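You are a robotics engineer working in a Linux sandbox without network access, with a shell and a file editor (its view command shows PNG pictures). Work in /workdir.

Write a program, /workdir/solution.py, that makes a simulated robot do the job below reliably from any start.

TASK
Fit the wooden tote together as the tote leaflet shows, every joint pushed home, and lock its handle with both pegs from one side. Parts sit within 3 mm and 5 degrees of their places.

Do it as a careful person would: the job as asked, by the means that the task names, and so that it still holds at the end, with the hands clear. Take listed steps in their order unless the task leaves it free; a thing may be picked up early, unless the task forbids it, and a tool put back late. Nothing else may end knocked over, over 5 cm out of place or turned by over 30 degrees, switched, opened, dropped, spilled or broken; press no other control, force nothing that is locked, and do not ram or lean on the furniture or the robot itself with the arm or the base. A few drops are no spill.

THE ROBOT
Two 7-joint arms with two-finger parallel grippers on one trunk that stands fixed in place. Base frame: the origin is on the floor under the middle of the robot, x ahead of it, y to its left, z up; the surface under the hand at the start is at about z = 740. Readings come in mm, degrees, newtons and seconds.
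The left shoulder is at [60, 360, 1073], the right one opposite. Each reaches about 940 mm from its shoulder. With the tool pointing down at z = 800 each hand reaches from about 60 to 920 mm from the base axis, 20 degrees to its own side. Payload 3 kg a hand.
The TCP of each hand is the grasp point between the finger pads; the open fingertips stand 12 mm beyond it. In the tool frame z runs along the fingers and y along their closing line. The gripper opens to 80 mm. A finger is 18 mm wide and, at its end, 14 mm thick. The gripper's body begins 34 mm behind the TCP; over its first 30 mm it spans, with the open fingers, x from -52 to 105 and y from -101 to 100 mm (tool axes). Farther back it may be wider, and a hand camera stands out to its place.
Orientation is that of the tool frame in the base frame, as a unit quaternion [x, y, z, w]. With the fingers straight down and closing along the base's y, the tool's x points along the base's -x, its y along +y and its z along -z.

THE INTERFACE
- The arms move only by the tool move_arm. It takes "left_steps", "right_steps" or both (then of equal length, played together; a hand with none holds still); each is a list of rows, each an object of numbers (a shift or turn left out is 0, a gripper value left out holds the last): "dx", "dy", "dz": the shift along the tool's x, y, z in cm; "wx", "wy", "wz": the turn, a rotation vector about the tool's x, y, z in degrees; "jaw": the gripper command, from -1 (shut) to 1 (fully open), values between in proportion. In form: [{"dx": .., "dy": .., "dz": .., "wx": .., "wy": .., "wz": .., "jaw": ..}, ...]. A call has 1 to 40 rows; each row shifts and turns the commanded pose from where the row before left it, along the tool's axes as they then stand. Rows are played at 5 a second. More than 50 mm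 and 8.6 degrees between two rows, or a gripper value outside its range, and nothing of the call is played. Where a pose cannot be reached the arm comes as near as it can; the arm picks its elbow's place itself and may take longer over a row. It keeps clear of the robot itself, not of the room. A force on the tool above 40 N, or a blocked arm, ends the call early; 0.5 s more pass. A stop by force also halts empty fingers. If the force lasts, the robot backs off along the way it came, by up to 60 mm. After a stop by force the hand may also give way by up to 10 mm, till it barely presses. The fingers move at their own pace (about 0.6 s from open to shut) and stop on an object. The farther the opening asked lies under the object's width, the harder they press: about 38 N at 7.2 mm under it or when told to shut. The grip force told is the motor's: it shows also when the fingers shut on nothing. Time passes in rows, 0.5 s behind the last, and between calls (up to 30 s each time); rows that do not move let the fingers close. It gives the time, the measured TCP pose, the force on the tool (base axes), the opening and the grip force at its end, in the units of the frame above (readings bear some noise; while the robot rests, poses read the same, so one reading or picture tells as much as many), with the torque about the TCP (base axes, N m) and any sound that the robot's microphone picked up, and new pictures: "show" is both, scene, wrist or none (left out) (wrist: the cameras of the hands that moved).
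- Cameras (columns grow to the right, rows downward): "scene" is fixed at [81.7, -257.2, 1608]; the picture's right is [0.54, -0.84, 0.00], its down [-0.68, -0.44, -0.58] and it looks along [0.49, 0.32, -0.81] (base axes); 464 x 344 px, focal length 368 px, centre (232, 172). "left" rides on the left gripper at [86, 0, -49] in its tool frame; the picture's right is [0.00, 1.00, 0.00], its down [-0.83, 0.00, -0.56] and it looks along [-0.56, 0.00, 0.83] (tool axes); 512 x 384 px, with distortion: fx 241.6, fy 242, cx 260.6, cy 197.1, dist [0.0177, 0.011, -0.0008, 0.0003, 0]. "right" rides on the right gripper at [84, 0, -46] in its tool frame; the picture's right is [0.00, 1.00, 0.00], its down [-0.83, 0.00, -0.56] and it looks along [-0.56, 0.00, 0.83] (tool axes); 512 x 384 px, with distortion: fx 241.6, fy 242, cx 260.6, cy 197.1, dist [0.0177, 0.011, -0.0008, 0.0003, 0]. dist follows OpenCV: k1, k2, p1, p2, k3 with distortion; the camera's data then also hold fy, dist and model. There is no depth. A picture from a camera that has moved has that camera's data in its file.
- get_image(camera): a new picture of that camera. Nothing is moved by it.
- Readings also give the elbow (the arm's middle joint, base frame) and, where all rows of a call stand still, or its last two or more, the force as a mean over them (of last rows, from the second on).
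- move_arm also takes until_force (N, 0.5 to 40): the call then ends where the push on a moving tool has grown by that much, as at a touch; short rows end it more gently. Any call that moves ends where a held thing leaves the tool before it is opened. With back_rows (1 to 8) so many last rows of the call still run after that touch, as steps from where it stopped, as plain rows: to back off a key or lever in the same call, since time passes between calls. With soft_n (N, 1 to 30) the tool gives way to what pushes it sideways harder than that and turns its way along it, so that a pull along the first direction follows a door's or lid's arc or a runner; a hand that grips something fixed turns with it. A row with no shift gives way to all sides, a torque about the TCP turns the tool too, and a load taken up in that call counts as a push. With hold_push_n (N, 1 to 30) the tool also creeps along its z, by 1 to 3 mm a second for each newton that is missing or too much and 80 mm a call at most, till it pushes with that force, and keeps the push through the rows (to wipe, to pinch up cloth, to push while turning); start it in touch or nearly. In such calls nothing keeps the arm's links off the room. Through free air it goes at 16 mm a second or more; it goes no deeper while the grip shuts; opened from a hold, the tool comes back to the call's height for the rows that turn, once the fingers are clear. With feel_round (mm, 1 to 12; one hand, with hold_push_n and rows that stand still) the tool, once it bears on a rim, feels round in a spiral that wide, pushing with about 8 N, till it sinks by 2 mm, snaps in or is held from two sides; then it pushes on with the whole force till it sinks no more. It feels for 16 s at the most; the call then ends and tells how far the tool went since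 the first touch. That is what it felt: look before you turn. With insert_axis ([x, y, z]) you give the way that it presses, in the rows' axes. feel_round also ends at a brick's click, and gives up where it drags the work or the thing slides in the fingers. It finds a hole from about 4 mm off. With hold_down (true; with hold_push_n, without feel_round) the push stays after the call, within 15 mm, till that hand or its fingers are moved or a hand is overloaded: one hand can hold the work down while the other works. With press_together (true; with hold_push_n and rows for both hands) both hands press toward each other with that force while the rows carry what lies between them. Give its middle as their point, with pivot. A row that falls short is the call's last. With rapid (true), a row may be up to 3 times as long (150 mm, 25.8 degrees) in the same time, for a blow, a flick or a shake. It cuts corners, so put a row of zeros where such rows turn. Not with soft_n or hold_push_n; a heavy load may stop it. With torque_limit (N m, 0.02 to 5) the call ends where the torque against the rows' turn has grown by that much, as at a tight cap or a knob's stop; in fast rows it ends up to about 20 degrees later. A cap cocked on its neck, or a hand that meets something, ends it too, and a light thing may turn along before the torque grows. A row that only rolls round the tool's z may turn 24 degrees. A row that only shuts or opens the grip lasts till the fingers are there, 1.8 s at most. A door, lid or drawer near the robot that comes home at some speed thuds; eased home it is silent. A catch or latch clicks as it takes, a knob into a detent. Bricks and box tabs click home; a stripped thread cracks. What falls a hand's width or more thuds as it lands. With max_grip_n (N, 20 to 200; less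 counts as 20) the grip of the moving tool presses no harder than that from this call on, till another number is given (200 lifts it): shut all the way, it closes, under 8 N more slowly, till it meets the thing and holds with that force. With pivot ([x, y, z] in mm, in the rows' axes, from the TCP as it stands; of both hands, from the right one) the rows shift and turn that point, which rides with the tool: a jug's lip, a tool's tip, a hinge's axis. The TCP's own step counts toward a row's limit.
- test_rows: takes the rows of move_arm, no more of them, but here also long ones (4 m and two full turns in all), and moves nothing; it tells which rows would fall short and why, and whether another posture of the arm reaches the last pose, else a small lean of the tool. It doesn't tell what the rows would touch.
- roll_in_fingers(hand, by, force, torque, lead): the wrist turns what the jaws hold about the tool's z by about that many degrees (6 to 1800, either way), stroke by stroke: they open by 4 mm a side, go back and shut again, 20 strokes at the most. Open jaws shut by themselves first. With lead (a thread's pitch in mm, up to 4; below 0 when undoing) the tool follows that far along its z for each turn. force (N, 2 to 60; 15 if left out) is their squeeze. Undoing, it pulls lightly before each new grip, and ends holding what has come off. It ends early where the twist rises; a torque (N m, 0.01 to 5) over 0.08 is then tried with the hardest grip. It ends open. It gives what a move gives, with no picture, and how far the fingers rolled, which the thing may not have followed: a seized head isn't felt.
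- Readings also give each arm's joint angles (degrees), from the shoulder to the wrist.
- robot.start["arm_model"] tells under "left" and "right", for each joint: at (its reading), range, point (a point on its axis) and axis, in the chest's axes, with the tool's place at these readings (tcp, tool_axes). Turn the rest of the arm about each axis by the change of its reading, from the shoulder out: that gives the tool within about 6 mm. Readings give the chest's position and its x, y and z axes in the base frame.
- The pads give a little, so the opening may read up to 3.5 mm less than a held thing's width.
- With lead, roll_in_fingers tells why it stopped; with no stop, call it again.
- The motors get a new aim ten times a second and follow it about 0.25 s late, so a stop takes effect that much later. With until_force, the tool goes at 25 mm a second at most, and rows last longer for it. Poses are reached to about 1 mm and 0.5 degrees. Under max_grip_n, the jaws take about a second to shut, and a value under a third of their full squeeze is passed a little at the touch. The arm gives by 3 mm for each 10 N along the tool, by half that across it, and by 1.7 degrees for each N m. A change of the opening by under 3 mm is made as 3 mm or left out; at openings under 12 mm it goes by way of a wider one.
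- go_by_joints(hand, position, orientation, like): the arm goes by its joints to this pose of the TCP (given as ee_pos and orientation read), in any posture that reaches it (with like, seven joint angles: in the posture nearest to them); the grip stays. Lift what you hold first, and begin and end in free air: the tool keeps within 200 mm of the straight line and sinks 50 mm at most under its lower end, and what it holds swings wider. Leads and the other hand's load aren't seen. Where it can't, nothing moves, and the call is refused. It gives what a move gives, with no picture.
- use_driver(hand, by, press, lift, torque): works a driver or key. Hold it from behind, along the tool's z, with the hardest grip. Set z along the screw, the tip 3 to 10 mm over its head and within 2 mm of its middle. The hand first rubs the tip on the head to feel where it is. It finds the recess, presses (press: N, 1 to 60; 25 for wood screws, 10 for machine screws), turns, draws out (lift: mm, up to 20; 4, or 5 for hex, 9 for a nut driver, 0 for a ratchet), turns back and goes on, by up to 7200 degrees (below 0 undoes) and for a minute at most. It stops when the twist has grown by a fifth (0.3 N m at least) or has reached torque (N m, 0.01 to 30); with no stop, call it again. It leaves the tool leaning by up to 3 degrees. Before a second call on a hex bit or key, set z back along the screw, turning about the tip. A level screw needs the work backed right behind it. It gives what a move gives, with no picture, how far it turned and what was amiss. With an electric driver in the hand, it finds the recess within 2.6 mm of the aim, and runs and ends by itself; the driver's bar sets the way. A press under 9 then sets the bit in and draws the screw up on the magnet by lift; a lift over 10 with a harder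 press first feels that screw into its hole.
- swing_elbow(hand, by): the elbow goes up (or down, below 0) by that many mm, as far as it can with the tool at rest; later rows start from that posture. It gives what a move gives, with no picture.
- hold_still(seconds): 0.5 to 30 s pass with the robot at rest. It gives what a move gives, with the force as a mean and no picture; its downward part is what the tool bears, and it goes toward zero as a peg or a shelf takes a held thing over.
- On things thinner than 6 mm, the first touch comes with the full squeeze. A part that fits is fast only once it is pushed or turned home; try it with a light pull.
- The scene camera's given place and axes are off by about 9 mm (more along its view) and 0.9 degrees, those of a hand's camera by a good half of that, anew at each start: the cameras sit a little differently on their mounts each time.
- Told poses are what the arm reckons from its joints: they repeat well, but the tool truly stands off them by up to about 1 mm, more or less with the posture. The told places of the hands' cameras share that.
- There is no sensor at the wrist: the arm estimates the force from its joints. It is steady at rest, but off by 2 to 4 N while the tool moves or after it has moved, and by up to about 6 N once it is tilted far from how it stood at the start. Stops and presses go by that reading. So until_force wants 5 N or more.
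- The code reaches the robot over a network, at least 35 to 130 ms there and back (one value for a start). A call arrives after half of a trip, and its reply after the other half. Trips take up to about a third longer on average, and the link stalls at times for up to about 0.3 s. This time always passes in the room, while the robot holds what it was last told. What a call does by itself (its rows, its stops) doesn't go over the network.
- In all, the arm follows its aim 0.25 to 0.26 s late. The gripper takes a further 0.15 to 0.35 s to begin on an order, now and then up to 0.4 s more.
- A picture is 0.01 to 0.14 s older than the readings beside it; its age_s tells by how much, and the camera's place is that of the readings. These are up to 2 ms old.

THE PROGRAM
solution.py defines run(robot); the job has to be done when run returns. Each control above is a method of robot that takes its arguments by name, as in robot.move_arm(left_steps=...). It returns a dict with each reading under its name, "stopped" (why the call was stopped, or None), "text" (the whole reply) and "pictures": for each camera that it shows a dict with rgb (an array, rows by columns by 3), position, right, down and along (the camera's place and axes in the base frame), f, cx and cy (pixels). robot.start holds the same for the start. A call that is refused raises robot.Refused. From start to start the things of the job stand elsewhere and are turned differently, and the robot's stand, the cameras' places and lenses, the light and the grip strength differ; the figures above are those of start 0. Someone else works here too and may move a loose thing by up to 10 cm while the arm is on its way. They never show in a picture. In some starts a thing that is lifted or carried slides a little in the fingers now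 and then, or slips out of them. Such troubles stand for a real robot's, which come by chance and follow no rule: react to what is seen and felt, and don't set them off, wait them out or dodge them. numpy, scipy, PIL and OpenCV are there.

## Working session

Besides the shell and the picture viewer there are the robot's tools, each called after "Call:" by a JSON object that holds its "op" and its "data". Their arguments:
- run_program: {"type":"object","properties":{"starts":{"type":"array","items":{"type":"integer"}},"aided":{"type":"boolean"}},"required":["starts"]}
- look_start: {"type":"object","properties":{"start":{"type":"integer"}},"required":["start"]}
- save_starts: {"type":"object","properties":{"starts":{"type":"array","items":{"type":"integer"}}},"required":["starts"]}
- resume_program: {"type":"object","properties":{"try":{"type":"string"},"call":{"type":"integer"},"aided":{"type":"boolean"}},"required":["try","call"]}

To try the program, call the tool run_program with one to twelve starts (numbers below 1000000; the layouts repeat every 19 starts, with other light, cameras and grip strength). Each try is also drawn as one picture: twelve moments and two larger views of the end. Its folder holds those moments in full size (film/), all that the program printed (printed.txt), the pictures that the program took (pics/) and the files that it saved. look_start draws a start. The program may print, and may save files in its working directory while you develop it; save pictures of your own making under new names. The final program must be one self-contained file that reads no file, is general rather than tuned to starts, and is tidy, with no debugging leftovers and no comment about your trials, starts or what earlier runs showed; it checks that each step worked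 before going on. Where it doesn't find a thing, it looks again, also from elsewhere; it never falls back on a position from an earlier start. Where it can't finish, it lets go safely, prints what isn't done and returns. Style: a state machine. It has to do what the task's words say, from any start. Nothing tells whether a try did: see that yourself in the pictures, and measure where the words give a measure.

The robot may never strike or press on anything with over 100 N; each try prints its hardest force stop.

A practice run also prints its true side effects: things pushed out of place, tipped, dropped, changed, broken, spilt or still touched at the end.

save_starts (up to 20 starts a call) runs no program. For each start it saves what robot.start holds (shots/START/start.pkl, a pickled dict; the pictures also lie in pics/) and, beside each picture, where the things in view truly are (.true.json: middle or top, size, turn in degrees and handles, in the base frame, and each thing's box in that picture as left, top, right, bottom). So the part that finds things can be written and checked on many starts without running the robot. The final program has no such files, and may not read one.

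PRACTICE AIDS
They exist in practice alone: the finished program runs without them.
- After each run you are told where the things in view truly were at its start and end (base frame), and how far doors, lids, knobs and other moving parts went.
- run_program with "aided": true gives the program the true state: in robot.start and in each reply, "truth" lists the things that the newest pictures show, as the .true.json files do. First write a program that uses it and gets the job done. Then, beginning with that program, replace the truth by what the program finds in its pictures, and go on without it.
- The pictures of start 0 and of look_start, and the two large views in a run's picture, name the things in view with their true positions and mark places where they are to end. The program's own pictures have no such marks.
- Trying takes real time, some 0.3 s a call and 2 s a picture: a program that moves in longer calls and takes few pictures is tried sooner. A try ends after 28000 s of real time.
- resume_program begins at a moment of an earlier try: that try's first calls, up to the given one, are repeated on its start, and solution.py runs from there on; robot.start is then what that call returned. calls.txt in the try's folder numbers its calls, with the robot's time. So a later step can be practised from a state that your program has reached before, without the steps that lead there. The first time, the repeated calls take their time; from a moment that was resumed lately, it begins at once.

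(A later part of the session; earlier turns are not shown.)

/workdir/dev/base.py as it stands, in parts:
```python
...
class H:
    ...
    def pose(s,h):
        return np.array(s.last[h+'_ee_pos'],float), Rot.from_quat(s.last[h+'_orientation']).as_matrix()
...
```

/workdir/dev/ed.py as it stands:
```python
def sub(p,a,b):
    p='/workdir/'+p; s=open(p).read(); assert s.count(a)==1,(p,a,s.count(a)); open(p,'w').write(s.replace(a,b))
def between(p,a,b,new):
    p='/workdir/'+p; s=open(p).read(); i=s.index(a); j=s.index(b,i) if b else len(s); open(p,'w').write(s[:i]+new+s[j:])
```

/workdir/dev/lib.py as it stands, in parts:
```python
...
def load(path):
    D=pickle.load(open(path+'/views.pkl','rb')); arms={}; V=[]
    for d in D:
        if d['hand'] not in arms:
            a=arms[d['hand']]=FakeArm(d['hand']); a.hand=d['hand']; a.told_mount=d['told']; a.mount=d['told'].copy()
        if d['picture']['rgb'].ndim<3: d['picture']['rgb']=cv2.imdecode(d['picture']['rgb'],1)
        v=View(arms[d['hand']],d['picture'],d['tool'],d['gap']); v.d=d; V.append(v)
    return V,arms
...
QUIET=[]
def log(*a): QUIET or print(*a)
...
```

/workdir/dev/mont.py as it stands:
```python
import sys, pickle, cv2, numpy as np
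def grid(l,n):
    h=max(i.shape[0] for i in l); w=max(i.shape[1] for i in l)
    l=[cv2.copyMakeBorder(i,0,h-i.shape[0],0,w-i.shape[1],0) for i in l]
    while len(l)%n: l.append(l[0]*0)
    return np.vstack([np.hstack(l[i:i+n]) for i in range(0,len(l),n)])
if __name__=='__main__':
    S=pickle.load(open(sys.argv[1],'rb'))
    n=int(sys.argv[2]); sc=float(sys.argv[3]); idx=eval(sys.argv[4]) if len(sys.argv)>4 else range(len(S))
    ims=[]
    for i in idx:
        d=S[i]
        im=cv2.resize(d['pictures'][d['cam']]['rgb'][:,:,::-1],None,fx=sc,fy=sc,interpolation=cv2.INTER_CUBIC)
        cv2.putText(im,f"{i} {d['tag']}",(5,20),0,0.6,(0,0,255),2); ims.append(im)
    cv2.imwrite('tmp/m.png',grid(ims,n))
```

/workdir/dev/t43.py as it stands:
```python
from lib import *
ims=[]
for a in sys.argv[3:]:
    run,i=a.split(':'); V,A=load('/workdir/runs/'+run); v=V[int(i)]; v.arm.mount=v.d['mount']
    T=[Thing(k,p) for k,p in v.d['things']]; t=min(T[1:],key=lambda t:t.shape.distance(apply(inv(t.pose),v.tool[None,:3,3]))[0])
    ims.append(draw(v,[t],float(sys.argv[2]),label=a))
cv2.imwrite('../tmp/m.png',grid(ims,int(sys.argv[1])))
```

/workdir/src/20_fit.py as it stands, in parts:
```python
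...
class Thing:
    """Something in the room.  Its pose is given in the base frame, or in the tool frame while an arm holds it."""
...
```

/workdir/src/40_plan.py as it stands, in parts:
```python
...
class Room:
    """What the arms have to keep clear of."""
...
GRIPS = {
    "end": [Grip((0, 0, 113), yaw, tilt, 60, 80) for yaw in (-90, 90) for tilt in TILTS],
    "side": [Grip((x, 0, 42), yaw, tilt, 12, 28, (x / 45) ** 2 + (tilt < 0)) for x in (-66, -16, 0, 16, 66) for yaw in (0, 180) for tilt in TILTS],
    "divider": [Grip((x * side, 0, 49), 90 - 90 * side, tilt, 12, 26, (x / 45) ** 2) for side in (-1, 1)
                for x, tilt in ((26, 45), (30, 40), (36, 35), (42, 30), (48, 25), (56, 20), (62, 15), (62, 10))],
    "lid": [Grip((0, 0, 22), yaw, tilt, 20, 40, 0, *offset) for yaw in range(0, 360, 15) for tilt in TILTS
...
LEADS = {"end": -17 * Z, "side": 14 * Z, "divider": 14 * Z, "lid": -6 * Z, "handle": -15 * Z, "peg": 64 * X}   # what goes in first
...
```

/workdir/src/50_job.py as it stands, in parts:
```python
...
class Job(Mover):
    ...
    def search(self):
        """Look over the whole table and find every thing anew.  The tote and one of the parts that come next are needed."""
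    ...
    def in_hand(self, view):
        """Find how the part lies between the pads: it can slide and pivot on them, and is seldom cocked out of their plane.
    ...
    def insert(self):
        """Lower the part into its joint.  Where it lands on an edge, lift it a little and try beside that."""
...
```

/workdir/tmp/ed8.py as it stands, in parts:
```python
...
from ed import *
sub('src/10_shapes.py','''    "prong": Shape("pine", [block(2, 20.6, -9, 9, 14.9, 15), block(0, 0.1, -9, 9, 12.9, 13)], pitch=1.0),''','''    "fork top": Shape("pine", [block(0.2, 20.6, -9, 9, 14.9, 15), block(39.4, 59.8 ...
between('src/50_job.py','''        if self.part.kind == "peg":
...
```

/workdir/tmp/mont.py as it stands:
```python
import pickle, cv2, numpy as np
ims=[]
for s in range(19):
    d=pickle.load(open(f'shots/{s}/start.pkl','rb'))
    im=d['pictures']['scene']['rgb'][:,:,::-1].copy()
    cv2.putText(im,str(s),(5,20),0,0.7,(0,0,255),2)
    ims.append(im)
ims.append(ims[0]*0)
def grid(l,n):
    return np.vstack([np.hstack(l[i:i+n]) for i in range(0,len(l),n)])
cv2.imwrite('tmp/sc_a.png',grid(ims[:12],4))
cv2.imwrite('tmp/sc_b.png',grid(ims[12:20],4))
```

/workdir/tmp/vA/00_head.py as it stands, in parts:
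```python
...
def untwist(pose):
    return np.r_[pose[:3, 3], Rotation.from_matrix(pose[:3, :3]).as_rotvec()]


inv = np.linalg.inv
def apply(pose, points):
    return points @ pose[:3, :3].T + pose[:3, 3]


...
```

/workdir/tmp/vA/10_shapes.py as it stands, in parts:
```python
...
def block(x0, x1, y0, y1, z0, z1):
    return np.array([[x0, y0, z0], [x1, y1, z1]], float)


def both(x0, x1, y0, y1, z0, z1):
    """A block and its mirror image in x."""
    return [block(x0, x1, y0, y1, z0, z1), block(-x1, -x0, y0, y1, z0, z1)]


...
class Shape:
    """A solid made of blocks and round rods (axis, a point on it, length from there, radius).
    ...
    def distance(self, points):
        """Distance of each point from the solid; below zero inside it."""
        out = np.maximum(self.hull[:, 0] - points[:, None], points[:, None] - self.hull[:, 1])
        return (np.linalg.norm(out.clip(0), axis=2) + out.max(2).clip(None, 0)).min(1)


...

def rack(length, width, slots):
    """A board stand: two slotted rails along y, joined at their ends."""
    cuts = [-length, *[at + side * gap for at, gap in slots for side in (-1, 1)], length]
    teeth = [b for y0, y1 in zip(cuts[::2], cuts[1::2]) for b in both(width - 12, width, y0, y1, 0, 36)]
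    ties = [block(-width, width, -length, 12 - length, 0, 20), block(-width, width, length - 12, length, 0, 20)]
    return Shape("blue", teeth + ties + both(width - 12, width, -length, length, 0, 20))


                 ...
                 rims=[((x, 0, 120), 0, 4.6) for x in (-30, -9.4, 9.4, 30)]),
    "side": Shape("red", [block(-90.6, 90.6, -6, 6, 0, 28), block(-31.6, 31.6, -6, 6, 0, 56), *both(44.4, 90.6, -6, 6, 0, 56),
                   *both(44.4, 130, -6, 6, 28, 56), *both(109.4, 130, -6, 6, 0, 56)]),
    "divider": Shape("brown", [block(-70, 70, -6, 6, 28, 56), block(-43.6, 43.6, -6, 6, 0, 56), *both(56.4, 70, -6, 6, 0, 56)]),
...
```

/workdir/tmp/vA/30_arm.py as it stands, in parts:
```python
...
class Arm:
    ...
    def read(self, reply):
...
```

View /workdir/tmp/m.png

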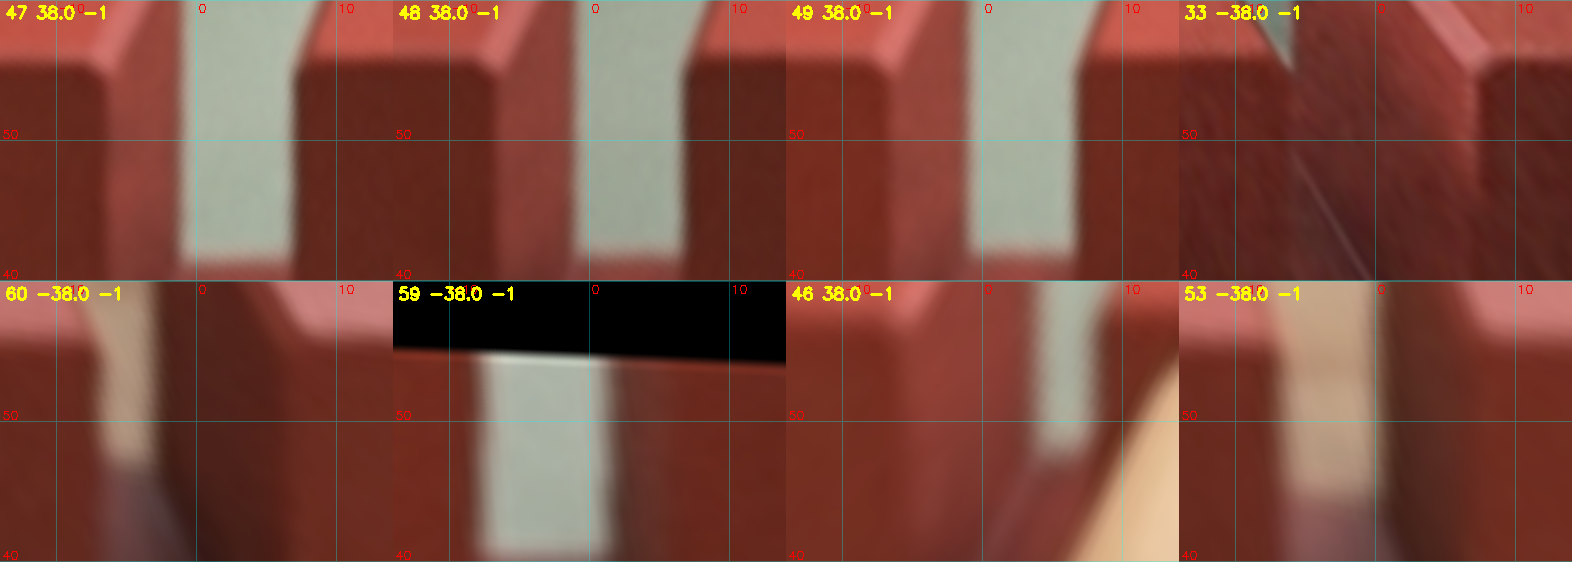

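```bash
cd /workdir && sed -n '/^class Arm/,$p' src/30_arm.py; cat dev/log.py | head -70
```

```text
class Arm:
    """One arm with its hand and camera.  pose is where the tool is, aim where it is told to be."""

    def __init__(self, robot, hand):
        self.robot, self.hand = robot, hand
        self.side = 1 if hand == "left" else -1
        self.chain = Chain(robot.start, hand)
        self.read(robot.start)
        self.aim = self.pose
        self.mount = self.told_mount = inv(self.pose) @ camera_pose(robot.start["pictures"][hand])
        self.load = self.grip = None

    def read(self, reply):
        self.pose = shift(*reply[self.hand + "_ee_pos"])
        self.pose[:3, :3] = Rotation.from_quat(reply[self.hand + "_orientation"]).as_matrix()
        self.joints = np.array(reply[self.hand + "_joint angles"], float)
        self.gap = reply[self.hand + "_finger_gap"]
        self.force = np.array(reply[self.hand + "_force"], float)
        self.stopped = reply["stopped"]
        if self.stopped:
            self.aim = self.pose

    def view(self, reply):
        """The reply's picture.  The camera's axes are told more finely than the tool's, so they refine the pose."""
        picture = reply["pictures"][self.hand]
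        self.pose = self.pose.copy()
        self.pose[:3, :3] = camera_pose(picture)[:3, :3] @ self.told_mount[:3, :3].T
        return View(self, picture, self.pose, self.gap)

    def play(self, rows, **options):
        reply = self.robot.move_arm(**{self.hand + "_steps": rows}, **options)
        self.read(reply)
        return reply

    def look(self):
        return self.view(self.play([{}, {}], show="wrist"))

    def rows(self, target, step):
        """Rows along the straight line from the aim to the target."""
        way, angle = target[:3, 3] - self.aim[:3, 3], np.degrees(untwist(inv(self.aim) @ target)[3:])
        count = max(1, int(np.ceil(max(np.linalg.norm(way) / step, np.linalg.norm(angle) / min(6, step)))))
        rows, axes = [], self.aim[:3, :3]
        for _ in range(count):
            values = np.r_[axes.T @ way / 10, angle] / count
            rows.append(dict(zip(("dx", "dy", "dz", "wx", "wy", "wz"), map(float, values))))
            axes = axes @ spin(np.radians(angle) / count)
        return rows

    def path(self, targets, step=25.0, rest=0, **options):
        """Move in straight lines through the targets, step mm a row.  True if nothing stopped it."""
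        rows = []
        for target in targets:
            rows += self.rows(target, step)
            self.aim = target
        rows += [{}] * rest
        for first in range(0, len(rows), 40):
            self.play(rows[first:first + 40], **options)
            if self.stopped:
                return False
        return True

    def line(self, target, step=25.0, **options):
        return self.path([target], step, **options)

    def rest(self):
        """Stand still for a moment and give the force on the tool."""
        stopped = self.stopped
        self.play([{}, {}])
        self.stopped = stopped
        return self.force

    def settle(self, target):
        """Move to a near target with a last row that is large enough to be followed closely."""
        return self.path([shift(z=2) @ target @ turn(Z, 1.3)], 10) and self.line(target)

    def swing(self, target, joints):
        """Move by the joints into the given posture.  True if the arm got there."""
        try:
            self.read(self.robot.go_by_joints(hand=self.hand, position=target[:3, 3].tolist(), like=joints.tolist(),
                                              orientation=Rotation.from_matrix(target[:3, :3]).as_quat().tolist()))
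        except self.robot.Refused as why:
            log("    REFUSED", why, self.joints, joints, show(self.pose), show(target))
            return False
        self.aim = self.pose
        return not self.stopped

    def jaws(self, gap, **options):
        self.play([{"jaw": float(np.clip(gap / 40 - 1, -1, 1))}, {}, {}, {}], **options)


def gaze(arm, target, distance, bearing, slope):
    """Tool pose whose camera looks at the target along that bearing, slope degrees below the horizon."""
    camera = shift(*target) @ turn(Z, bearing) @ turn(Y, slope + 90) @ turn(Z, 90) @ shift(z=-distance)
    return camera @ inv(arm.mount)


# ---- dev instrumentation
import pickle as _pk, time as _tm, traceback as _tb, base64 as _b64
_LOG=open('log.txt','w'); _VIEWS=[]; _T0=_tm.time(); _N=[0]; _TRUE={}; _SNAP={}; BIAS={}; _NOW=[0]
np.set_printoptions(precision=2,suppress=True,linewidth=220)
def log(*a): print(*a,file=_LOG,flush=True)
def show(T): return f"{T[:3,3].round(2)} yaw {heading(T):.2f} tilt {np.degrees(T[2,:2]).round(2)}"
def told(b): return f"m {b.match:.2f}/{b.count} {(untwist(inv(b.first)@b.frame)*[1,1,1,57,57,57]).round(1)}"
_NAMES={'peg':'locking peg','long stand':'long board stand','short stand':'short board stand','peg rest':'peg rest'}
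def check(t):
    P=t.place()
    c=apply(P,t.shape.bounds.mean(0)); L=[np.array(x['centre']) for x in _TRUE.get('now',[]) if x['name']==_NAMES.get(t.kind,'tote '+t.kind)]
    return 'true-est '+str(min((p-c for p in L),key=np.linalg.norm).round(1)) if L else ''
def true_peg(J):
    if J.part.kind!='peg': return ''
    S=J.home(); g=lambda n:sorted((apply(inv(S),np.array(x['centre'],float)) for x in _TRUE.get('now',[]) if x['name']==n),key=lambda p:abs(p[1]))
    P,E=g('locking peg'),g('tote end')
    return f'TRUE short {E[0][0]-6-P[0][0]:.0f} end {(E[0]-(30,0,-61)).round(1)}' if P and E else ''
_view0=Arm.view
def _view(self,reply):
    v=_view0(self,reply)
    v.id=len(_VIEWS); p=dict(reply['pictures'][self.hand]); p['rgb']=cv2.imencode('.png',p['rgb'])[1]
    tr=reply.get('truth'); _TRUE['now']=tr if isinstance(tr,list) else sum((x if isinstance(x,list) else x.get('things',[]) for x in tr.values()),[]) if tr else []
    _VIEWS.append(dict(hand=self.hand,picture=p,tool=v.tool,gap=self.gap,told=self.told_mount,mount=getattr(self,'mount',self.told_mount).copy(),joints=self.joints,truth=_TRUE['now'],t=reply.get('time_s'),
        things=[(t.kind,t.place(v)) for t in _JOB[0].room.things] if _JOB else []))
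    return v
Arm.view=_view; _JOB=[]
def dump(): _pk.dump(_VIEWS,open('views.pkl','wb')); _pk.dump(_SNAP,open('snap.pkl','wb'))
_read0=Arm.read
def _read(self,reply):
    _read0(self,reply); _NOW[0]=reply['time_s']; self.squeeze=reply[self.hand+'_gripper_force']; self.torque=np.array(reply[self.hand+'_ft_torque'])
    t=reply.get('text','')
    for l in t.split('\n'):
        if 'click' in l or 'thud' in l or 'sound' in l: log('    SOUND',l[:200])
    if reply.get('stopped'): log('    STOP',self.hand,reply['stopped'][:150])
Arm.read=_read
def _enc(x,memo):
    if isinstance(x,(list,tuple,set)): return type(x)(_enc(y,memo) for y in x) if type(x) in (list,tuple) else [_enc(y,memo) for y in x]
    if isinstance(x,collections.Counter): return {}
    if isinstance(x,dict): return {k:_enc(v,memo) for k,v in x.items()}
    if isinstance(x,View): return ('view',x.id)
    if isinstance(x,cKDTree): return ('tree',np.int16(x.data[::5]))
    if type(x).__name__ in globals() and hasattr(x,'__dict__') and type(x).__module__==Job.__module__:
        if id(x) not in memo:
            memo[id(x)]=None; memo[id(x)]=(type(x).__name__,{k:_enc(v,memo) for k,v in vars(x).items() if k not in ('robot','shape','grid')})
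        return f'@{id(x)}'
    return x
def snapshot(J,state):
    _JOB[:]=[J]
    log(f'== {state.__name__} t={_NOW[0]} real={_tm.time()-_T0:.0f}')
    memo={}; root=_enc(J,memo); _SNAP[_NOW[0]]=dict(state=state.__name__,memo=_pk.dumps(memo),root=root)
def _blank(robot): return object.__new__(Job)
def restore(robot,blob):
    S=_pk.loads(_b64.b64decode(blob))
    memo=_pk.loads(S['memo']); O={f'@{i}':_blank(robot) if c=='Job' else object.__new__(globals()[c]) for i,(c,_) in memo.items()}
    _late=[]
    def dec(x):
        if isinstance(x,str): return O.get(x,x)
        if type(x) is tuple and len(x)==2 and isinstance(x[0],str) and x[0]=='tree': return cKDTree(x[1])
        if type(x) is tuple and len(x)==2 and isinstance(x[0],str) and x[0]=='view':
            d=S['views'][min(x[1],7)]; v=object.__new__(View); _late.append((v,d)); return v
        if type(x) in (list,tuple): return type(x)(dec(y) for y in x)
        return {k:dec(v) for k,v in x.items()} if isinstance(x,dict) else x
    for i,(c,d) in memo.items():
        o=O[f'@{i}']; vars(o).update(dec(d))
        if c=='Thing': o.shape=SHAPES[o.kind]
        if c=='Arm': o.robot=robot; aim=o.aim; o.read(robot.start); o.aim=aim
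    J=O[S['root']]; _JOB[:]=[J]
    for v,d in _late:
        _VIEWS.append(d); v.id=len(_VIEWS)-1; p=dict(d['picture']); p['rgb']=cv2.imdecode(p['rgb'],1)
        v.__init__(J.arms[HANDS.index(d['hand'])],p,d['tool'],d['gap']); v.load=None
```

```bash
cd /workdir && cp -r src tmp/src_bak8 && cat > dev/t46.py <<'EOF'
from lib import *
import re
kind=sys.argv[1]; res=[]
for run in sys.argv[2:]:
  for path in sorted(glob.glob('/workdir/runs/'+run+'_*')):
    L=open(path+'/log.txt').read().split('\n'); V,A=load(path); cur=None; grip=None; n=0; row=[]
    for l in L+['choose x']:
        if l.startswith('choose'):
            if row: print(path[-3:],nm,' | '.join(row)); row=[]
            cur=l.split()[1]; n=0
            if cur==kind: nm=re.search(r'\(\(.*\)',l).group(0); grip=next(g for g in GRIPS[kind] if str(g.name)==nm); part=Thing(kind,inv(grip.tool))
        m=re.match(r'  in hand (\d+)',l)
        if m and cur==kind and n<3:
            n+=1; v=V[int(m.group(1))]; v.arm.mount=v.d['mount']; v.arm.grip=grip; v.arm.gap=v.d['gap']; v.id=0; part.holder=v.arm; v.arm.pose=v.tool
            J=object.__new__(Job); J.arm=v.arm; J.part=part
            T=[Thing(k,p) for k,p in v.d['things']]; t=min(T[1:],key=lambda t:t.shape.distance(apply(inv(t.pose),v.tool[None,:3,3]))[0])
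            J.room=Room([x for x in T if x is not t]+[part]); QUIET.append(1); J.in_hand(v); QUIET.clear()
            e=apply(grip.tool@part.pose,LEADS[kind])-LEADS[kind]; res.append(e*(np.sign(grip.tool[0,0]),1,1)); row.append(f"{res[-1][0]:5.1f} {e[2]:5.1f} {np.degrees(untwist(part.pose@grip.tool)[4]):4.1f}")
R=np.array(res); print('median',np.median(R,0),'mad',1.48*np.median(abs(R-np.median(R,0)),0),'>1.5',(abs(R[:,0])>1.5).mean())
EOF
cd dev && python t46.py side 051 050 | tail -42
```

```text
108 ((0, 0, 42), 0, 0, 0, 0)  -0.1   1.2  0.3 |  -0.3   1.1  0.3 |  -0.2   1.1  0.3
108 ((0, 0, 42), 0, 0, 0, 0)   1.1   0.5  0.6 |   1.0   1.4 -0.1 |   1.1   0.9  0.4
109 ((0, 0, 42), 0, 0, 0, 0)   0.1   0.0  0.7 |   0.1  -0.1  0.7 |   0.1  -0.0  0.7
109 ((0, 0, 42), 0, 0, 0, 0)   0.2   0.6  0.5 |   0.3   0.8  0.4 |   0.3   0.8  0.3
110 ((0, 0, 42), 0, 0, 0, 0)   1.2   0.9  0.9 |   1.1   0.8  0.9 |   1.1   0.7  0.9
110 ((-16, 0, 42), 0, 0, 0, 0)   1.3   0.9  0.4 |   1.4   1.0  0.3 |   0.8   1.1 -0.0
111 ((0, 0, 42), 0, 0, 0, 0)   0.8  -0.0  0.3 |   1.5   0.3  0.6 |   1.3   0.3  0.5
111 ((16, 0, 42), 180, 0, 0, 0)   1.2   0.5  0.5 |   1.4   0.6  0.5 |   1.5   0.6  0.5
112 ((0, 0, 42), 0, 0, 0, 0)   1.7   0.0  0.2 |   2.1  -0.2  0.5 |   2.2  -0.2  0.7
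112 ((0, 0, 42), 0, 0, 0, 0)  -3.1  -0.5 -0.1 |  -2.9  -0.8  0.2 |  -2.9  -0.6  0.0
113 ((0, 0, 42), 0, 0, 0, 0)  -0.3  -0.0  0.0 |  -0.2   0.1  0.1 |  -0.1   0.1  0.1
113 ((0, 0, 42), 180, 0, 0, 0)   0.4   0.2 -0.0 |   0.5   0.7 -0.2 |   0.1   0.9 -0.5
114 ((0, 0, 42), 0, 0, 0, 0)   0.6  -0.5  0.5 |   0.4   0.0  0.0 |   0.5  -0.1  0.1
114 ((0, 0, 42), 0, 0, 0, 0)   1.7   0.7  0.8 |   1.9   0.6  0.9 |   1.8   0.7  0.9
115 ((0, 0, 42), 0, 0, 0, 0)   0.7  -0.2  0.3 |   0.7  -0.2  0.3 |   0.7  -0.3  0.4
115 ((0, 0, 42), 0, 0, 0, 0)   1.1   0.4  0.2 |   1.2   0.8 -0.1 |   1.2   0.9 -0.2
116 ((0, 0, 42), 0, 0, 0, 0)   1.0   0.8  0.3 |   1.4   1.0  0.5 |   1.5   0.9  0.4
116 ((0, 0, 42), 0, 0, 0, 0)   1.1   0.4  0.0 |   1.7   0.6  0.2 |   1.5   0.6  0.2
117 ((0, 0, 42), 0, 0, 0, 0)   2.3  -0.1  0.8 |   2.5  -0.0  0.9 |   2.5  -0.1  0.9
117 ((16, 0, 42), 180, 0, 0, 0)  -2.1  -0.3  0.0 |  -2.1  -0.2 -0.0 |  -2.4  -0.6  0.3
117 ((16, 0, 42), 180, 0, 0, 0)  -1.9   0.1 -0.1 |  -2.3  -0.3  0.2 |  -2.5  -0.6  0.4
118 ((0, 0, 42), 0, 0, 0, 0)  -0.0  -0.9  0.1 |  -0.1  -1.1  0.2 |  -0.1  -0.9  0.0
118 ((0, 0, 42), 0, 0, 0, 0)   0.6  -0.3  0.0 |   0.8  -0.3  0.2 |   0.8  -0.1  0.0
119 ((0, 0, 42), 180, 0, 0, 0)  -0.4   0.0  0.6 |  -0.3   0.0  0.7 |  -0.2   0.2  0.6
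119 ((0, 0, 42), 180, 0, 0, 0)  -0.1   0.3 -0.3 |   0.5   0.3  0.0 |   0.6   0.1  0.2
100 ((0, 0, 42), 180, 0, 0, 0)  -0.5   0.3 -0.0 |  -0.5   0.3  0.1 |  -0.5   0.3  0.0
100 ((0, 0, 42), 180, 0, 0, 0)  -0.2  -0.6  0.4 |  -0.3  -0.6  0.5 |  -0.3  -0.6  0.4
101 ((0, 0, 42), 180, 0, 0, 0)   0.2   0.3  0.2 |   0.6   0.2  0.5 |   0.6  -0.0  0.6
101 ((0, 0, 42), 180, 0, 0, 0)   0.1   0.8  0.4 |   0.2   1.1  0.2 |   0.2   1.2  0.2
102 ((0, 0, 42), 180, 0, 0, 0)   0.8  -0.7  1.0 |   1.0  -0.3  0.8 |   1.0  -0.2  0.8
102 ((0, 0, 42), 180, 0, 0, 0)  -0.3   0.2  0.6 |   0.5   0.4  0.9 |   0.3   0.2  0.9
103 ((0, 0, 42), 0, 0, 0, 0)   0.9   1.1  0.1 |   0.7   1.2  0.0 |   0.8   1.1  0.1
103 ((0, 0, 42), 0, 0, 0, 0)   1.8   0.2  0.1 |   1.8   0.2  0.1 |   1.9   0.1  0.1
104 ((0, 0, 42), 0, 0, 0, 0)   0.2   0.3  0.5 |   0.1   0.3  0.4 |   0.1   0.4  0.4
104 ((0, 0, 42), 0, 0, 0, 0)   1.3   0.1  0.5 |   1.2   0.1  0.4 |   1.3   0.1  0.4
105 ((0, 0, 42), 0, 0, 0, 0)   0.1  -0.5  0.4 |   0.0  -0.3  0.2 |  -0.0  -0.3  0.2
105 ((0, 0, 42), 0, 0, 0, 0)  -0.4   0.9  0.3 |  -0.3   0.9  0.3 |  -0.3   1.0  0.3
106 ((0, 0, 42), 180, 0, 0, 0)   0.5   0.2  0.8 |   0.4   0.3  0.7 |   0.5   0.2  0.8
106 ((0, 0, 42), 180, 0, 0, 0)   1.1   0.2  0.5 |   1.3   0.2  0.7 |   1.3   0.1  0.8
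107 ((0, 0, 42), 0, 0, 0, 0)   1.9   0.4  1.1 |   1.3   0.6  0.5 |   1.9   0.5  1.0
107 ((0, 0, 42), 180, 0, 0, 0)   2.2  -0.2  0.6 |   2.3  -0.6  0.9 |   2.2  -0.6  0.9
median [ 0.59 -0.04  0.21] mad [0.97 0.28 0.6 ] >1.5 0.22764227642276422
```

```bash
cd /workdir && python - <<'EOF'
import sys; sys.path.insert(0,'dev')
from ed import *
sub('src/10_shapes.py','''    "side": Shape("red", [block(-90.6, 90.6, -6, 6, 0, 28), block(-31.6, 31.6, -6, 6, 0, 56), *both(44.4, 90.6, -6, 6, 0, 56),
                   *both(44.4, 130, -6, 6, 28, 56), *both(109.4, 130, -6, 6, 0, 56)]),''',
'''    "side": Shape("red", [block(-90.6, 90.6, -6, 6, 0, 28), block(-31.5, 31.5, -6, 6, 0, 55), block(-30.5, 30.5, -6, 6, 0, 56),
                   *both(44.5, 90.6, -6, 6, 0, 55), *both(45.5, 130, -6, 6, 28, 56), *both(109.4, 130, -6, 6, 0, 56)],
                  fills=[*both(30.1, 30.9, -6, 6, 54.6, 55.4), *both(45.1, 45.9, -6, 6, 54.6, 55.4)]),''')
EOF
cd dev && python t46.py side 051 050 | tail -42; python t43.py 2 1.2 051_start117:45 051_start117:48 051_start117:30 051_start117:27
```

```text
108 ((0, 0, 42), 0, 0, 0, 0)  -1.4   1.1  0.3 |  -1.5   1.4  0.1 |  -1.4   1.2  0.3
108 ((0, 0, 42), 0, 0, 0, 0)  -0.3   1.1  0.0 |  -0.1   1.2  0.1 |   0.1   1.2  0.3
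109 ((0, 0, 42), 0, 0, 0, 0)  -0.9   0.1  0.6 |  -1.0   0.1  0.6 |  -1.0  -0.1  0.8
109 ((0, 0, 42), 0, 0, 0, 0)  -0.8   0.8  0.3 |  -0.8   1.0  0.2 |  -0.7   0.8  0.3
110 ((0, 0, 42), 0, 0, 0, 0)   0.8   0.9  0.9 |   0.1   1.1  0.7 |   0.1   0.9  0.8
110 ((-16, 0, 42), 0, 0, 0, 0)   0.5   1.2  0.2 |   0.7   1.5  0.0 |   0.0   1.8 -0.4
111 ((0, 0, 42), 0, 0, 0, 0)  -0.1   0.2  0.4 |   0.4   0.3  0.6 |   0.2   0.2  0.6
111 ((16, 0, 42), 180, 0, 0, 0)   0.2   0.6  0.5 |   0.7   1.0  0.3 |   0.6   0.9  0.4
112 ((0, 0, 42), 0, 0, 0, 0)   0.6   0.1  0.2 |   0.9  -0.1  0.4 |   1.1  -0.2  0.7
112 ((0, 0, 42), 0, 0, 0, 0)  -1.5  -0.4 -0.2 |  -4.2  -0.5 -0.1 |  -4.1  -0.4 -0.1
113 ((0, 0, 42), 0, 0, 0, 0)  -1.3   0.1  0.1 |  -1.2   0.1  0.1 |  -1.1   0.2  0.1
113 ((0, 0, 42), 180, 0, 0, 0)  -0.7   0.3 -0.1 |  -0.7   0.7 -0.3 |  -1.1   1.0 -0.7
114 ((0, 0, 42), 0, 0, 0, 0)  -0.6  -0.1  0.2 |  -0.8   0.3 -0.2 |  -0.7   0.0  0.1
114 ((0, 0, 42), 0, 0, 0, 0)   0.5   0.8  0.7 |   0.7   0.9  0.7 |   0.6   0.9  0.7
115 ((0, 0, 42), 0, 0, 0, 0)  -0.5   0.2  0.1 |  -0.5  -0.3  0.4 |  -0.6  -0.3  0.4
115 ((0, 0, 42), 0, 0, 0, 0)  -0.1   0.6  0.0 |  -0.0   0.4  0.1 |  -0.1   0.4  0.1
116 ((0, 0, 42), 0, 0, 0, 0)   0.2   0.9  0.4 |   0.5   1.0  0.5 |   0.5   1.0  0.5
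116 ((0, 0, 42), 0, 0, 0, 0)   0.3   0.5  0.1 |   0.7   0.6  0.3 |   0.7   0.6  0.4
117 ((0, 0, 42), 0, 0, 0, 0)   1.3   0.0  0.8 |   1.4   0.1  0.8 |   1.4   0.1  0.8
117 ((16, 0, 42), 180, 0, 0, 0)  -0.9  -0.1 -0.1 |  -0.9  -0.2 -0.0 |  -0.7   0.0 -0.2
117 ((16, 0, 42), 180, 0, 0, 0)  -0.8   0.1 -0.0 |  -0.8   0.1 -0.1 |  -0.7   0.2 -0.1
118 ((0, 0, 42), 0, 0, 0, 0)  -1.2  -0.8  0.0 |  -1.3  -0.8  0.0 |  -1.3  -0.7 -0.0
118 ((0, 0, 42), 0, 0, 0, 0)  -0.5  -0.1 -0.1 |  -0.3  -0.2  0.1 |  -0.3  -0.2  0.1
119 ((0, 0, 42), 180, 0, 0, 0)  -1.3   0.2  0.6 |  -1.3   0.3  0.5 |  -1.2   0.6  0.3
119 ((0, 0, 42), 180, 0, 0, 0)  -0.7   0.3  0.1 |  -0.5   0.4  0.0 |  -0.6   0.3  0.1
100 ((0, 0, 42), 180, 0, 0, 0)  -1.6   0.4 -0.0 |  -1.5   0.3  0.1 |  -1.6   0.6 -0.1
100 ((0, 0, 42), 180, 0, 0, 0)  -1.3  -0.6  0.5 |  -1.4  -0.5  0.4 |  -1.4  -0.6  0.4
101 ((0, 0, 42), 180, 0, 0, 0)  -0.9   0.3  0.2 |  -0.4   0.1  0.5 |  -0.5  -0.0  0.6
101 ((0, 0, 42), 180, 0, 0, 0)  -1.0   0.6  0.5 |  -0.9   1.1  0.2 |  -0.9   1.1  0.2
102 ((0, 0, 42), 180, 0, 0, 0)  -0.2  -0.5  1.0 |  -0.3   0.0  0.6 |  -0.2  -0.1  0.7
102 ((0, 0, 42), 180, 0, 0, 0)  -1.2   0.3  0.6 |  -0.7   0.4  0.8 |  -0.8   0.3  0.8
103 ((0, 0, 42), 0, 0, 0, 0)  -0.2   1.1  0.2 |  -0.3   1.2  0.1 |  -0.3   1.1  0.2
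103 ((0, 0, 42), 0, 0, 0, 0)   0.7   0.2  0.1 |   0.7   0.2  0.0 |   0.7   0.2  0.1
104 ((0, 0, 42), 0, 0, 0, 0)  -0.8   0.4  0.4 |  -0.9   0.5  0.3 |  -0.9   0.5  0.3
104 ((0, 0, 42), 0, 0, 0, 0)   0.3   0.1  0.5 |   0.2   0.3  0.3 |   0.2   0.1  0.4
105 ((0, 0, 42), 0, 0, 0, 0)  -1.1  -0.4  0.3 |  -1.2  -0.1  0.0 |  -1.2  -0.2  0.1
105 ((0, 0, 42), 0, 0, 0, 0)  -1.4   0.8  0.3 |  -1.3   1.0  0.3 |  -1.3   1.0  0.3
106 ((0, 0, 42), 180, 0, 0, 0)  -0.8   0.1  0.9 |  -0.8   0.4  0.6 |  -0.8   0.5  0.6
106 ((0, 0, 42), 180, 0, 0, 0)  -0.1   0.3  0.5 |   0.1   0.3  0.7 |   0.1   0.3  0.6
107 ((0, 0, 42), 0, 0, 0, 0)   1.0   0.5  1.1 |   0.2   0.9  0.4 |   0.7   0.9  0.7
107 ((0, 0, 42), 180, 0, 0, 0)   1.1  -0.1  0.5 |   1.1  -0.5  0.8 |   1.1  -0.2  0.6
median [-0.54 -0.02  0.3 ] mad [0.95 0.28 0.54] >1.5 0.04065040650406504
```

```bash
cd /workdir && cp tmp/src_bak8/10_shapes.py src/10_shapes.py && python - <<'EOF'
import sys; sys.path.insert(0,'dev')
from ed import *
sub('src/10_shapes.py','''    "side": Shape("red", [block(-90.6, 90.6, -6, 6, 0, 28), block(-31.6, 31.6, -6, 6, 0, 56), *both(44.4, 90.6, -6, 6, 0, 56),
                   *both(44.4, 130, -6, 6, 28, 56), *both(109.4, 130, -6, 6, 0, 56)]),''',
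'''    "side": chamfered(Shape("red", [block(-90.6, 90.6, -6, 6, 0, 28), block(-31.5, 31.5, -6, 6, 0, 56), *both(44.5, 90.6, -6, 6, 0, 56),
                                    *both(44.5, 130, -6, 6, 28, 56), *both(109.4, 130, -6, 6, 0, 56)])),''')
sub('src/10_shapes.py','''def rack(''','''def chamfered(side):
    """The mouths of a side's upper notches are chamfered, so their edges show a little below its top."""
    x, _, z = side.points.T
    z[(side.ways[:, 1] == 1) & (z == 56) & (abs(x) < 50)] -= 0.6
    return side


def rack(''')
EOF
cd dev && python t46.py side 051 050 | tail -42 | cut -c1-4,24-
```

```text
108 0, 0)  -0.8   0.8  0.6 |  -1.0   1.1  0.3 |  -1.0   1.2  0.3
108 0, 0)   0.2   0.6  0.5 |   0.4   1.0  0.3 |   0.4   0.7  0.5
109 0, 0)   0.3   0.0  0.7 |   0.2  -0.1  0.7 |   0.2  -0.1  0.7
109 0, 0)   0.4   0.5  0.5 |  -0.0   0.8  0.4 |   0.5   0.7  0.4
110 0, 0)   1.5   0.8  0.9 |   1.5   0.8  0.9 |   1.4   0.7  0.9
110 , 0, 0)   1.8   0.7  0.5 |   2.1   0.9  0.4 |   1.7   1.0  0.1
111 0, 0)   0.4  -0.2  0.6 |   1.0  -0.1  1.0 |   0.8  -0.1  0.9
111 0, 0, 0)   0.6   0.7  0.5 |   0.6   0.7  0.4 |   2.5   0.6  0.5
112 0, 0)   1.1  -0.0  0.3 |   1.3  -0.2  0.5 |   1.4  -0.2  0.6
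112 0, 0)  -3.8  -0.5 -0.1 |  -3.8  -0.6 -0.0 |  -3.7  -0.6 -0.0
113 0, 0)  -1.2  -0.4  0.2 |  -0.9  -0.2  0.3 |  -0.8  -0.1  0.3
113 , 0, 0)  -0.3   0.2  0.0 |  -0.3   0.6 -0.2 |  -0.4   0.6 -0.3
114 0, 0)  -0.2  -0.3  0.4 |  -0.4  -0.1  0.1 |  -0.3  -0.1  0.1
114 0, 0)   0.9   0.6  0.9 |   1.0   0.5  0.9 |   1.0   0.6  0.9
115 0, 0)  -0.0   0.1  0.1 |  -0.1   0.2  0.1 |  -0.1  -0.2  0.3
115 0, 0)   0.4   0.4  0.2 |   0.3   0.4  0.2 |   0.3   0.4  0.2
116 0, 0)   0.7   0.5  0.6 |   1.0   0.6  0.8 |   1.0   0.5  0.8
116 0, 0)   0.9   0.2  0.5 |   1.3   0.2  0.6 |   1.1   0.2  0.6
117 0, 0)   1.7  -0.1  0.9 |   1.8  -0.1  0.9 |   1.8  -0.1  0.9
117 0, 0, 0)  -3.4  -0.4  0.1 |  -3.8  -0.9  0.4 |  -3.9  -0.9  0.4
117 0, 0, 0)  -3.4  -0.2  0.1 |  -3.6  -0.5  0.4 |  -3.5  -0.4  0.3
118 0, 0)  -0.8  -0.9  0.1 |  -0.9  -1.1  0.2 |  -0.8  -0.9  0.1
118 0, 0)  -0.3  -0.2 -0.2 |   0.0  -0.3  0.2 |   0.1  -0.2  0.1
119 , 0, 0)  -0.3  -0.0  0.6 |  -0.2   0.0  0.7 |   0.1   0.2  0.6
119 , 0, 0)   0.4   0.2  0.0 |   0.7   0.4  0.0 |   0.7   0.1  0.3
100 , 0, 0)  -0.3   0.3 -0.0 |  -0.1   0.3  0.1 |  -0.2   0.2  0.1
100 , 0, 0)   0.0  -0.6  0.5 |  -0.1  -0.6  0.5 |  -0.2  -0.6  0.4
101 , 0, 0)   0.5   0.2  0.2 |   0.7   0.1  0.5 |   0.7  -0.0  0.6
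101 , 0, 0)   0.1   0.7  0.4 |   0.3   1.0  0.2 |   0.5   1.1  0.2
102 , 0, 0)   0.1  -0.6  1.1 |   0.1  -0.3  0.8 |   0.1  -0.2  0.8
102 , 0, 0)  -1.2   0.2  0.5 |  -0.4   0.3  0.9 |  -0.4   0.1  1.0
103 0, 0)   0.1   1.2  0.1 |  -0.1   1.2  0.0 |  -0.1   1.1  0.1
103 0, 0)   0.9   0.2  0.0 |   1.0   0.2  0.1 |   1.1   0.1  0.2
104 0, 0)   0.4   0.3  0.5 |   0.3   0.3  0.4 |   0.3   0.4  0.4
104 0, 0)   1.5   0.0  0.5 |   1.5   0.1  0.5 |   1.5   0.1  0.5
105 0, 0)  -0.7  -0.4  0.4 |  -1.0  -0.3  0.1 |  -0.9  -0.4  0.3
105 0, 0)  -1.2   0.9  0.3 |  -0.2   0.9  0.3 |  -1.1   1.0  0.3
106 , 0, 0)  -0.4   0.2  0.8 |  -0.5   0.3  0.7 |  -0.5   0.3  0.7
106 , 0, 0)   0.3   0.2  0.6 |   0.5   0.1  0.8 |   0.4   0.2  0.7
107 0, 0)   1.2   0.4  1.1 |   1.2   0.4  1.0 |   1.3   0.6  1.0
107 , 0, 0)   1.4  -0.3  0.6 |   1.5  -0.5  0.8 |   1.5  -0.6  0.9
medi17] mad [0.95 0.28 0.55] >1.5 0.16260162601626016
```

```bash
cd /workdir && cp tmp/src_bak8/10_shapes.py src/10_shapes.py && python - <<'EOF'
import sys; sys.path.insert(0,'dev')
from ed import *
sub('src/10_shapes.py','''    "side": Shape("red", [block(-90.6, 90.6, -6, 6, 0, 28), block(-31.6, 31.6, -6, 6, 0, 56), *both(44.4, 90.6, -6, 6, 0, 56),
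                   *both(44.4, 130, -6, 6, 28, 56), *both(109.4, 130, -6, 6, 0, 56)]),''',
'''    "side": Shape("red", [block(-90.6, 90.6, -6, 6, 0, 28), block(-31.6, 31.6, -6, 6, 0, 55.1), block(-30.8, 30.8, -6, 6, 0, 56),
                   *both(44.4, 90.6, -6, 6, 0, 55.1), *both(45.2, 130, -6, 6, 28, 56), *both(109.4, 130, -6, 6, 0, 56)],
                  fills=[*both(30.4, 31.2, -6, 6, 54.7, 55.5), *both(44.8, 45.6, -6, 6, 54.7, 55.5)]),''')
EOF
cd dev && python t46.py side 051 050 | tail -42 | cut -c1-4,24- | awk 'NR==10||NR>=19&&NR<=21||NR==42'; python t46.py divider 051 | cut -c1-4,24-
```

```text
112 0, 0)  -4.0  -0.4 -0.3 |  -4.0  -0.6 -0.0 |  -3.8  -0.6  0.1
117 0, 0)   1.6  -0.3  1.0 |   1.7  -0.1  0.9 |   1.7  -0.1  0.9
117 0, 0, 0)  -0.7  -0.1 -0.1 |  -0.8  -0.0 -0.1 |  -0.6   0.4 -0.5
117 0, 0, 0)  -0.7   0.2 -0.2 |  -0.7   0.4 -0.3 |  -0.6   0.5 -0.3
medi16] mad [0.9  0.26 0.57] >1.5 0.04878048780487805
108 , 0, 0)   0.2   0.1  0.6 |  -0.1   0.5  0.0 |   0.1   0.4 -0.0
108 , 0, 0)   0.2   0.2  1.2 |   0.2   0.2  1.5 |   0.2   0.0  1.7
109 , 0, 0)   0.5  -0.8 -0.3 |   0.5   0.2  0.9 |   0.4   0.0  0.8
109 , 0, 0)  -0.0   0.0  0.9 |  -0.4   0.1  1.8 |   0.0  -0.6  2.6
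110 , 0, 0)  -0.1   0.9 -0.3 |  -0.1   0.7 -0.3 |   0.1   0.4 -0.1
110  40, 0, 0)   0.0   0.8  0.3 |   0.3   0.5  0.7 |   0.6  -0.0  0.9
111 , 0, 0)  -0.0   1.0 -0.0 |  -0.4   0.9 -0.7 |  -0.5   0.8 -0.8
111 , 0, 0)  -0.4   1.1 -0.7 |  -0.5   1.0 -0.8 |  -0.5   1.0 -0.8
111 , 0, 0)  -1.6  -0.7 -0.1 |  -1.4  -1.1 -0.1 |  -1.6  -0.9 -0.4
112 , 0, 0)  -0.1   1.1 -0.2 |  -0.1   0.7  0.5 |   0.1   0.5  0.7
112  45, 0, 0)   0.1  -0.0  0.1 |   0.2  -0.1  0.7 |   0.3  -0.3  0.8
113 , 0, 0)   0.0   1.1  0.0 |   0.4   0.5  0.2 |   0.3   0.5  0.5
113 , 0, 0)  -1.1   2.0 -0.7 |  -0.5   1.1 -0.7 |  -0.5   1.1 -0.6
114 , 0, 0)  -0.5   0.5 -0.5 |  -0.0  -0.2 -0.1 |  -0.2  -0.1  0.1
114 , 0, 0)   0.8   1.7 -0.1 |   1.1   1.1 -0.0 |   1.3   0.9  0.2
115 , 0, 0)  -0.2   0.1  0.6 |  -0.6   0.1  0.6 |  -1.7  -0.1  0.5
115 , 0, 0)  -0.4   0.6  0.9 |  -0.7   1.0  0.8 |  -0.3   0.5  0.9
116 , 0, 0)  -0.8  -0.4  0.7 |  -1.3   0.1  0.9 |  -1.2  -0.1  1.0
116 , 0, 0)   0.6   0.0  0.4 |   0.4   0.3  0.4 |   0.3   0.4  0.3
118 , 0, 0)  -0.2   0.3  1.0 |  -0.5   0.5  1.4 |  -0.6   0.3  1.3
118 , 0, 0)  -0.4  -0.3  0.4 |  -0.4  -0.8  1.7 |  -0.3  -1.2  2.5
119 , 0, 0)   1.3  -0.1  2.2 |   0.9   0.5  1.7 |   0.9   0.6  1.3
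119 , 0, 0)   0.2   0.0  0.8 |   0.0   0.2  0.7 |  -0.1   0.4  0.6
medi34] mad [0.55 0.2  0.54] >1.5 0.043478260869565216
```

```bash
cd /workdir && grep -n '' runs/051_start111/log.txt | sed -n '/choose divider/,/Trouble/p' | cut -c1-130 | tail -75 | head -62
```

```text
387:     [ 1.6  0.  20. ] [ 1.6  -0.62 21.35] [-2.1 -0.   4.2] 3.4
388:     [ 1.6  0.  18. ] [ 1.82 -1.02 20.3 ] [-2.7  0.4  5.3] 4.8
389:     [ 1.6  0.  19.3] [ 1.54 -0.71 19.74] [-5.3 -1.   1.1] 1.0
390:== release t=718.0 real=1006
391:== check t=730.5 real=1021
392:  tote m 0.83/975 [-0.1  1.9 -0.4  0.1 -0.3 -0.1] true-est [0.9 0.3 0.4]
393:  fork 108 m 0.85/216 [-1.4  0.2 -0.  -0.   0.   0. ]
394:  seated 108 m 0.79/63 [-22.3   0.7  -0.   -0.   -0.   -0.4] true-est [0. 2. 0.] short 20.4 TRUE short 22 end [ 2.2 -1.1  0. ]
395:== press t=731.4 real=1022
396:  press right
397:  hold 1.2 [554.99 280.36 907.96] yaw 36.51 tilt [-36.83   0.  ]
398:  bears 10.7 [-3.4 -3.6 31.4] 1.7
399:    STOP right stopped in row 17 (right hand): the force on the tool changed by as much as was asked; the commanded pose now l
400:    pressed [ 1.47 -0.61  0.26] [-1.2 -1.4  0.6]
401:== check t=767.9 real=1060
402:  tote m 0.83/962 [ 1.2  1.6 -0.6  0.2  0.   0. ] true-est [0.5 0.2 0.6]
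403:  fork 109 m 0.85/214 [ 0.1  0.  -0.   0.   0.   0. ]
404:  seated 109 m 0.86/57 [-0. -0. -0.  0. -0. -0.] true-est [-0.1  2.8 -0.9] short 0.4 TRUE short 0 end [1. 0. 0.]
405:== choose t=768.8 real=1061
406:choose peg right 8.6 ((-16.833333333333332, 0, 0), 180, 30, 0, 0) 0
407:== fetch t=768.8 real=1063
408:  see peg 111 m 0.88/228 [ 1.   0.3  0.5 -0.  -4.3  0. ] true-est [ 1.5 -1.1 -2.5]
409:  see peg 112 m 0.84/352 [ 0.  -0.  -1.2  0.  -1.3  0.1] true-est [ 1.4 -1.  -1.9]
410:  gap 16.8 [-0.4 -1.  -1.7]
411:  in hand 113 m 0.81/104 [ 0.4  0.6 -0.2 -0.  -3.   0.7] 16.8
412:== bring t=790.4 real=1079
413:    REFUSED it found no way there; nothing moved [ 38.6  11.   -0.1 125.1 -51.   47.1 -67.2] [39.32 45.28  0.   73.35 37.75 48
414:== align t=799.2 real=1088
415:  in hand 114 m 0.79/103 [ 0.5  0.5 -0.3 -0.1 -3.5  0.7] 16.8
416:  tote m 0.76/873 [-0.5  0.8 -0.   0.2 -0.1 -0.1] true-est [ 1.1 -0.2  0. ]
417:  hold 2.8 [484.49 274.07 907.85] yaw 126.23 tilt [-36.71   0.22]
418:  bears 10.7 [-6.6 -3.6 28.2] -2.4
419:  fork 115 m 0.82/196 [-1.2 -2.7  0.  -0.  -0.   0.1]
420:  in hand 116 m 0.79/106 [-0.1  0.5  0.2 -0.  -2.5  0.5] 16.8
421:  askew [ 1.1  -0.4  -0.67 -0.18 -0.97 -0.  ]
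422:  in hand 117 m 0.78/103 [ 0.3  0.5 -0.2 -0.  -3.3  0.5] 16.8
423:  askew [-0.6   0.82  0.    0.01  0.91  0.1 ]
424:    from [-0.04  0.22 66.68]
425:== pin t=827.3 real=1133
426:     [ 0.  0. 67.] [ 0.06  0.1  67.4 ] [0.  0.4 0.2] 0.5
427:     [ 0.  0. 65.] [ 0.26  0.58 64.53] [0.3 0.1 0.6] -0.2
428:     [ 0.  0. 63.] [ 0.66  0.21 63.06] [-0.4 -0.1  0.5] 0.3
429:     [ 0.  0. 61.] [ 1.28 -0.02 61.68] [ 0.2 -0.8  1.3] 1.3
430:     [ 0.  0. 59.] [ 0.57  0.25 58.55] [ 0.7 -0.5  0.3] -0.3
431:     [ 0.  0. 57.] [ 0.86  0.18 56.62] [-0.8 -1.1  0.9] 0.1
432:     [ 0.   0.  53.5] [ 1.01  0.13 54.15] [-0.4 -1.4  1.7] 1.4
433:     [ 0.  0. 50.] [ 0.71  0.5  50.28] [ 0.6 -1.7  0.6] 0.6
434:     [ 0.   0.  46.5] [ 0.47  0.8  46.43] [ 0.3 -1.7  0.6] 0.2
435:     [ 0.  0. 43.] [ 0.37  0.68 43.63] [ 0.4 -0.8 -0. ] 0.6
436:     [ 0.   0.  39.5] [ 0.37  0.87 39.99] [ 1.  -0.9  0.5] 0.7
437:     [ 0.  0. 36.] [ 0.75  0.81 36.16] [-0.3 -1.7  1.1] 0.7
438:     [ 0.   0.  32.5] [ 0.5   1.09 32.2 ] [ 0.8 -1.3  0. ] -0.3
439:     [ 0.  0. 29.] [ 0.75  0.95 29.41] [-0.8 -0.6  1. ] 0.9
440:     [ 0.   0.  25.5] [ 0.13  0.7  26.31] [-1.4 -0.7  0.8] 1.2
441:     [ 0.  0. 22.] [ 0.1   0.6  22.89] [-1.9 -2.4  2.5] 2.1
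442:     [ 0.  0. 20.] [ 0.5   0.72 21.7 ] [-2.  -0.4  5.6] 4.4
443:     [ 0.   0.  20.7] [ 0.5   0.73 21.37] [-2.3 -2.1  1.6] 1.4
444:== release t=848.3 real=1170
445:== check t=858.8 real=1179
446:  tote m 0.75/991 [-2.   2.1 -0.3  0.2  0.2 -0. ] true-est [ 0.8 -0.5  0.3]
447:  fork 118 m 0.94/216 [-1.4 -0.6 -0.  -0.   0.   0.1]
448:  seated 118 m 0.74/62 [-22.7   0.9  -0.1  -0.   -0.1   0.1] true-est [ 0.6  1.2 -1. ] short 20.9 TRUE short 23 end [ 1.9 -0.5
```

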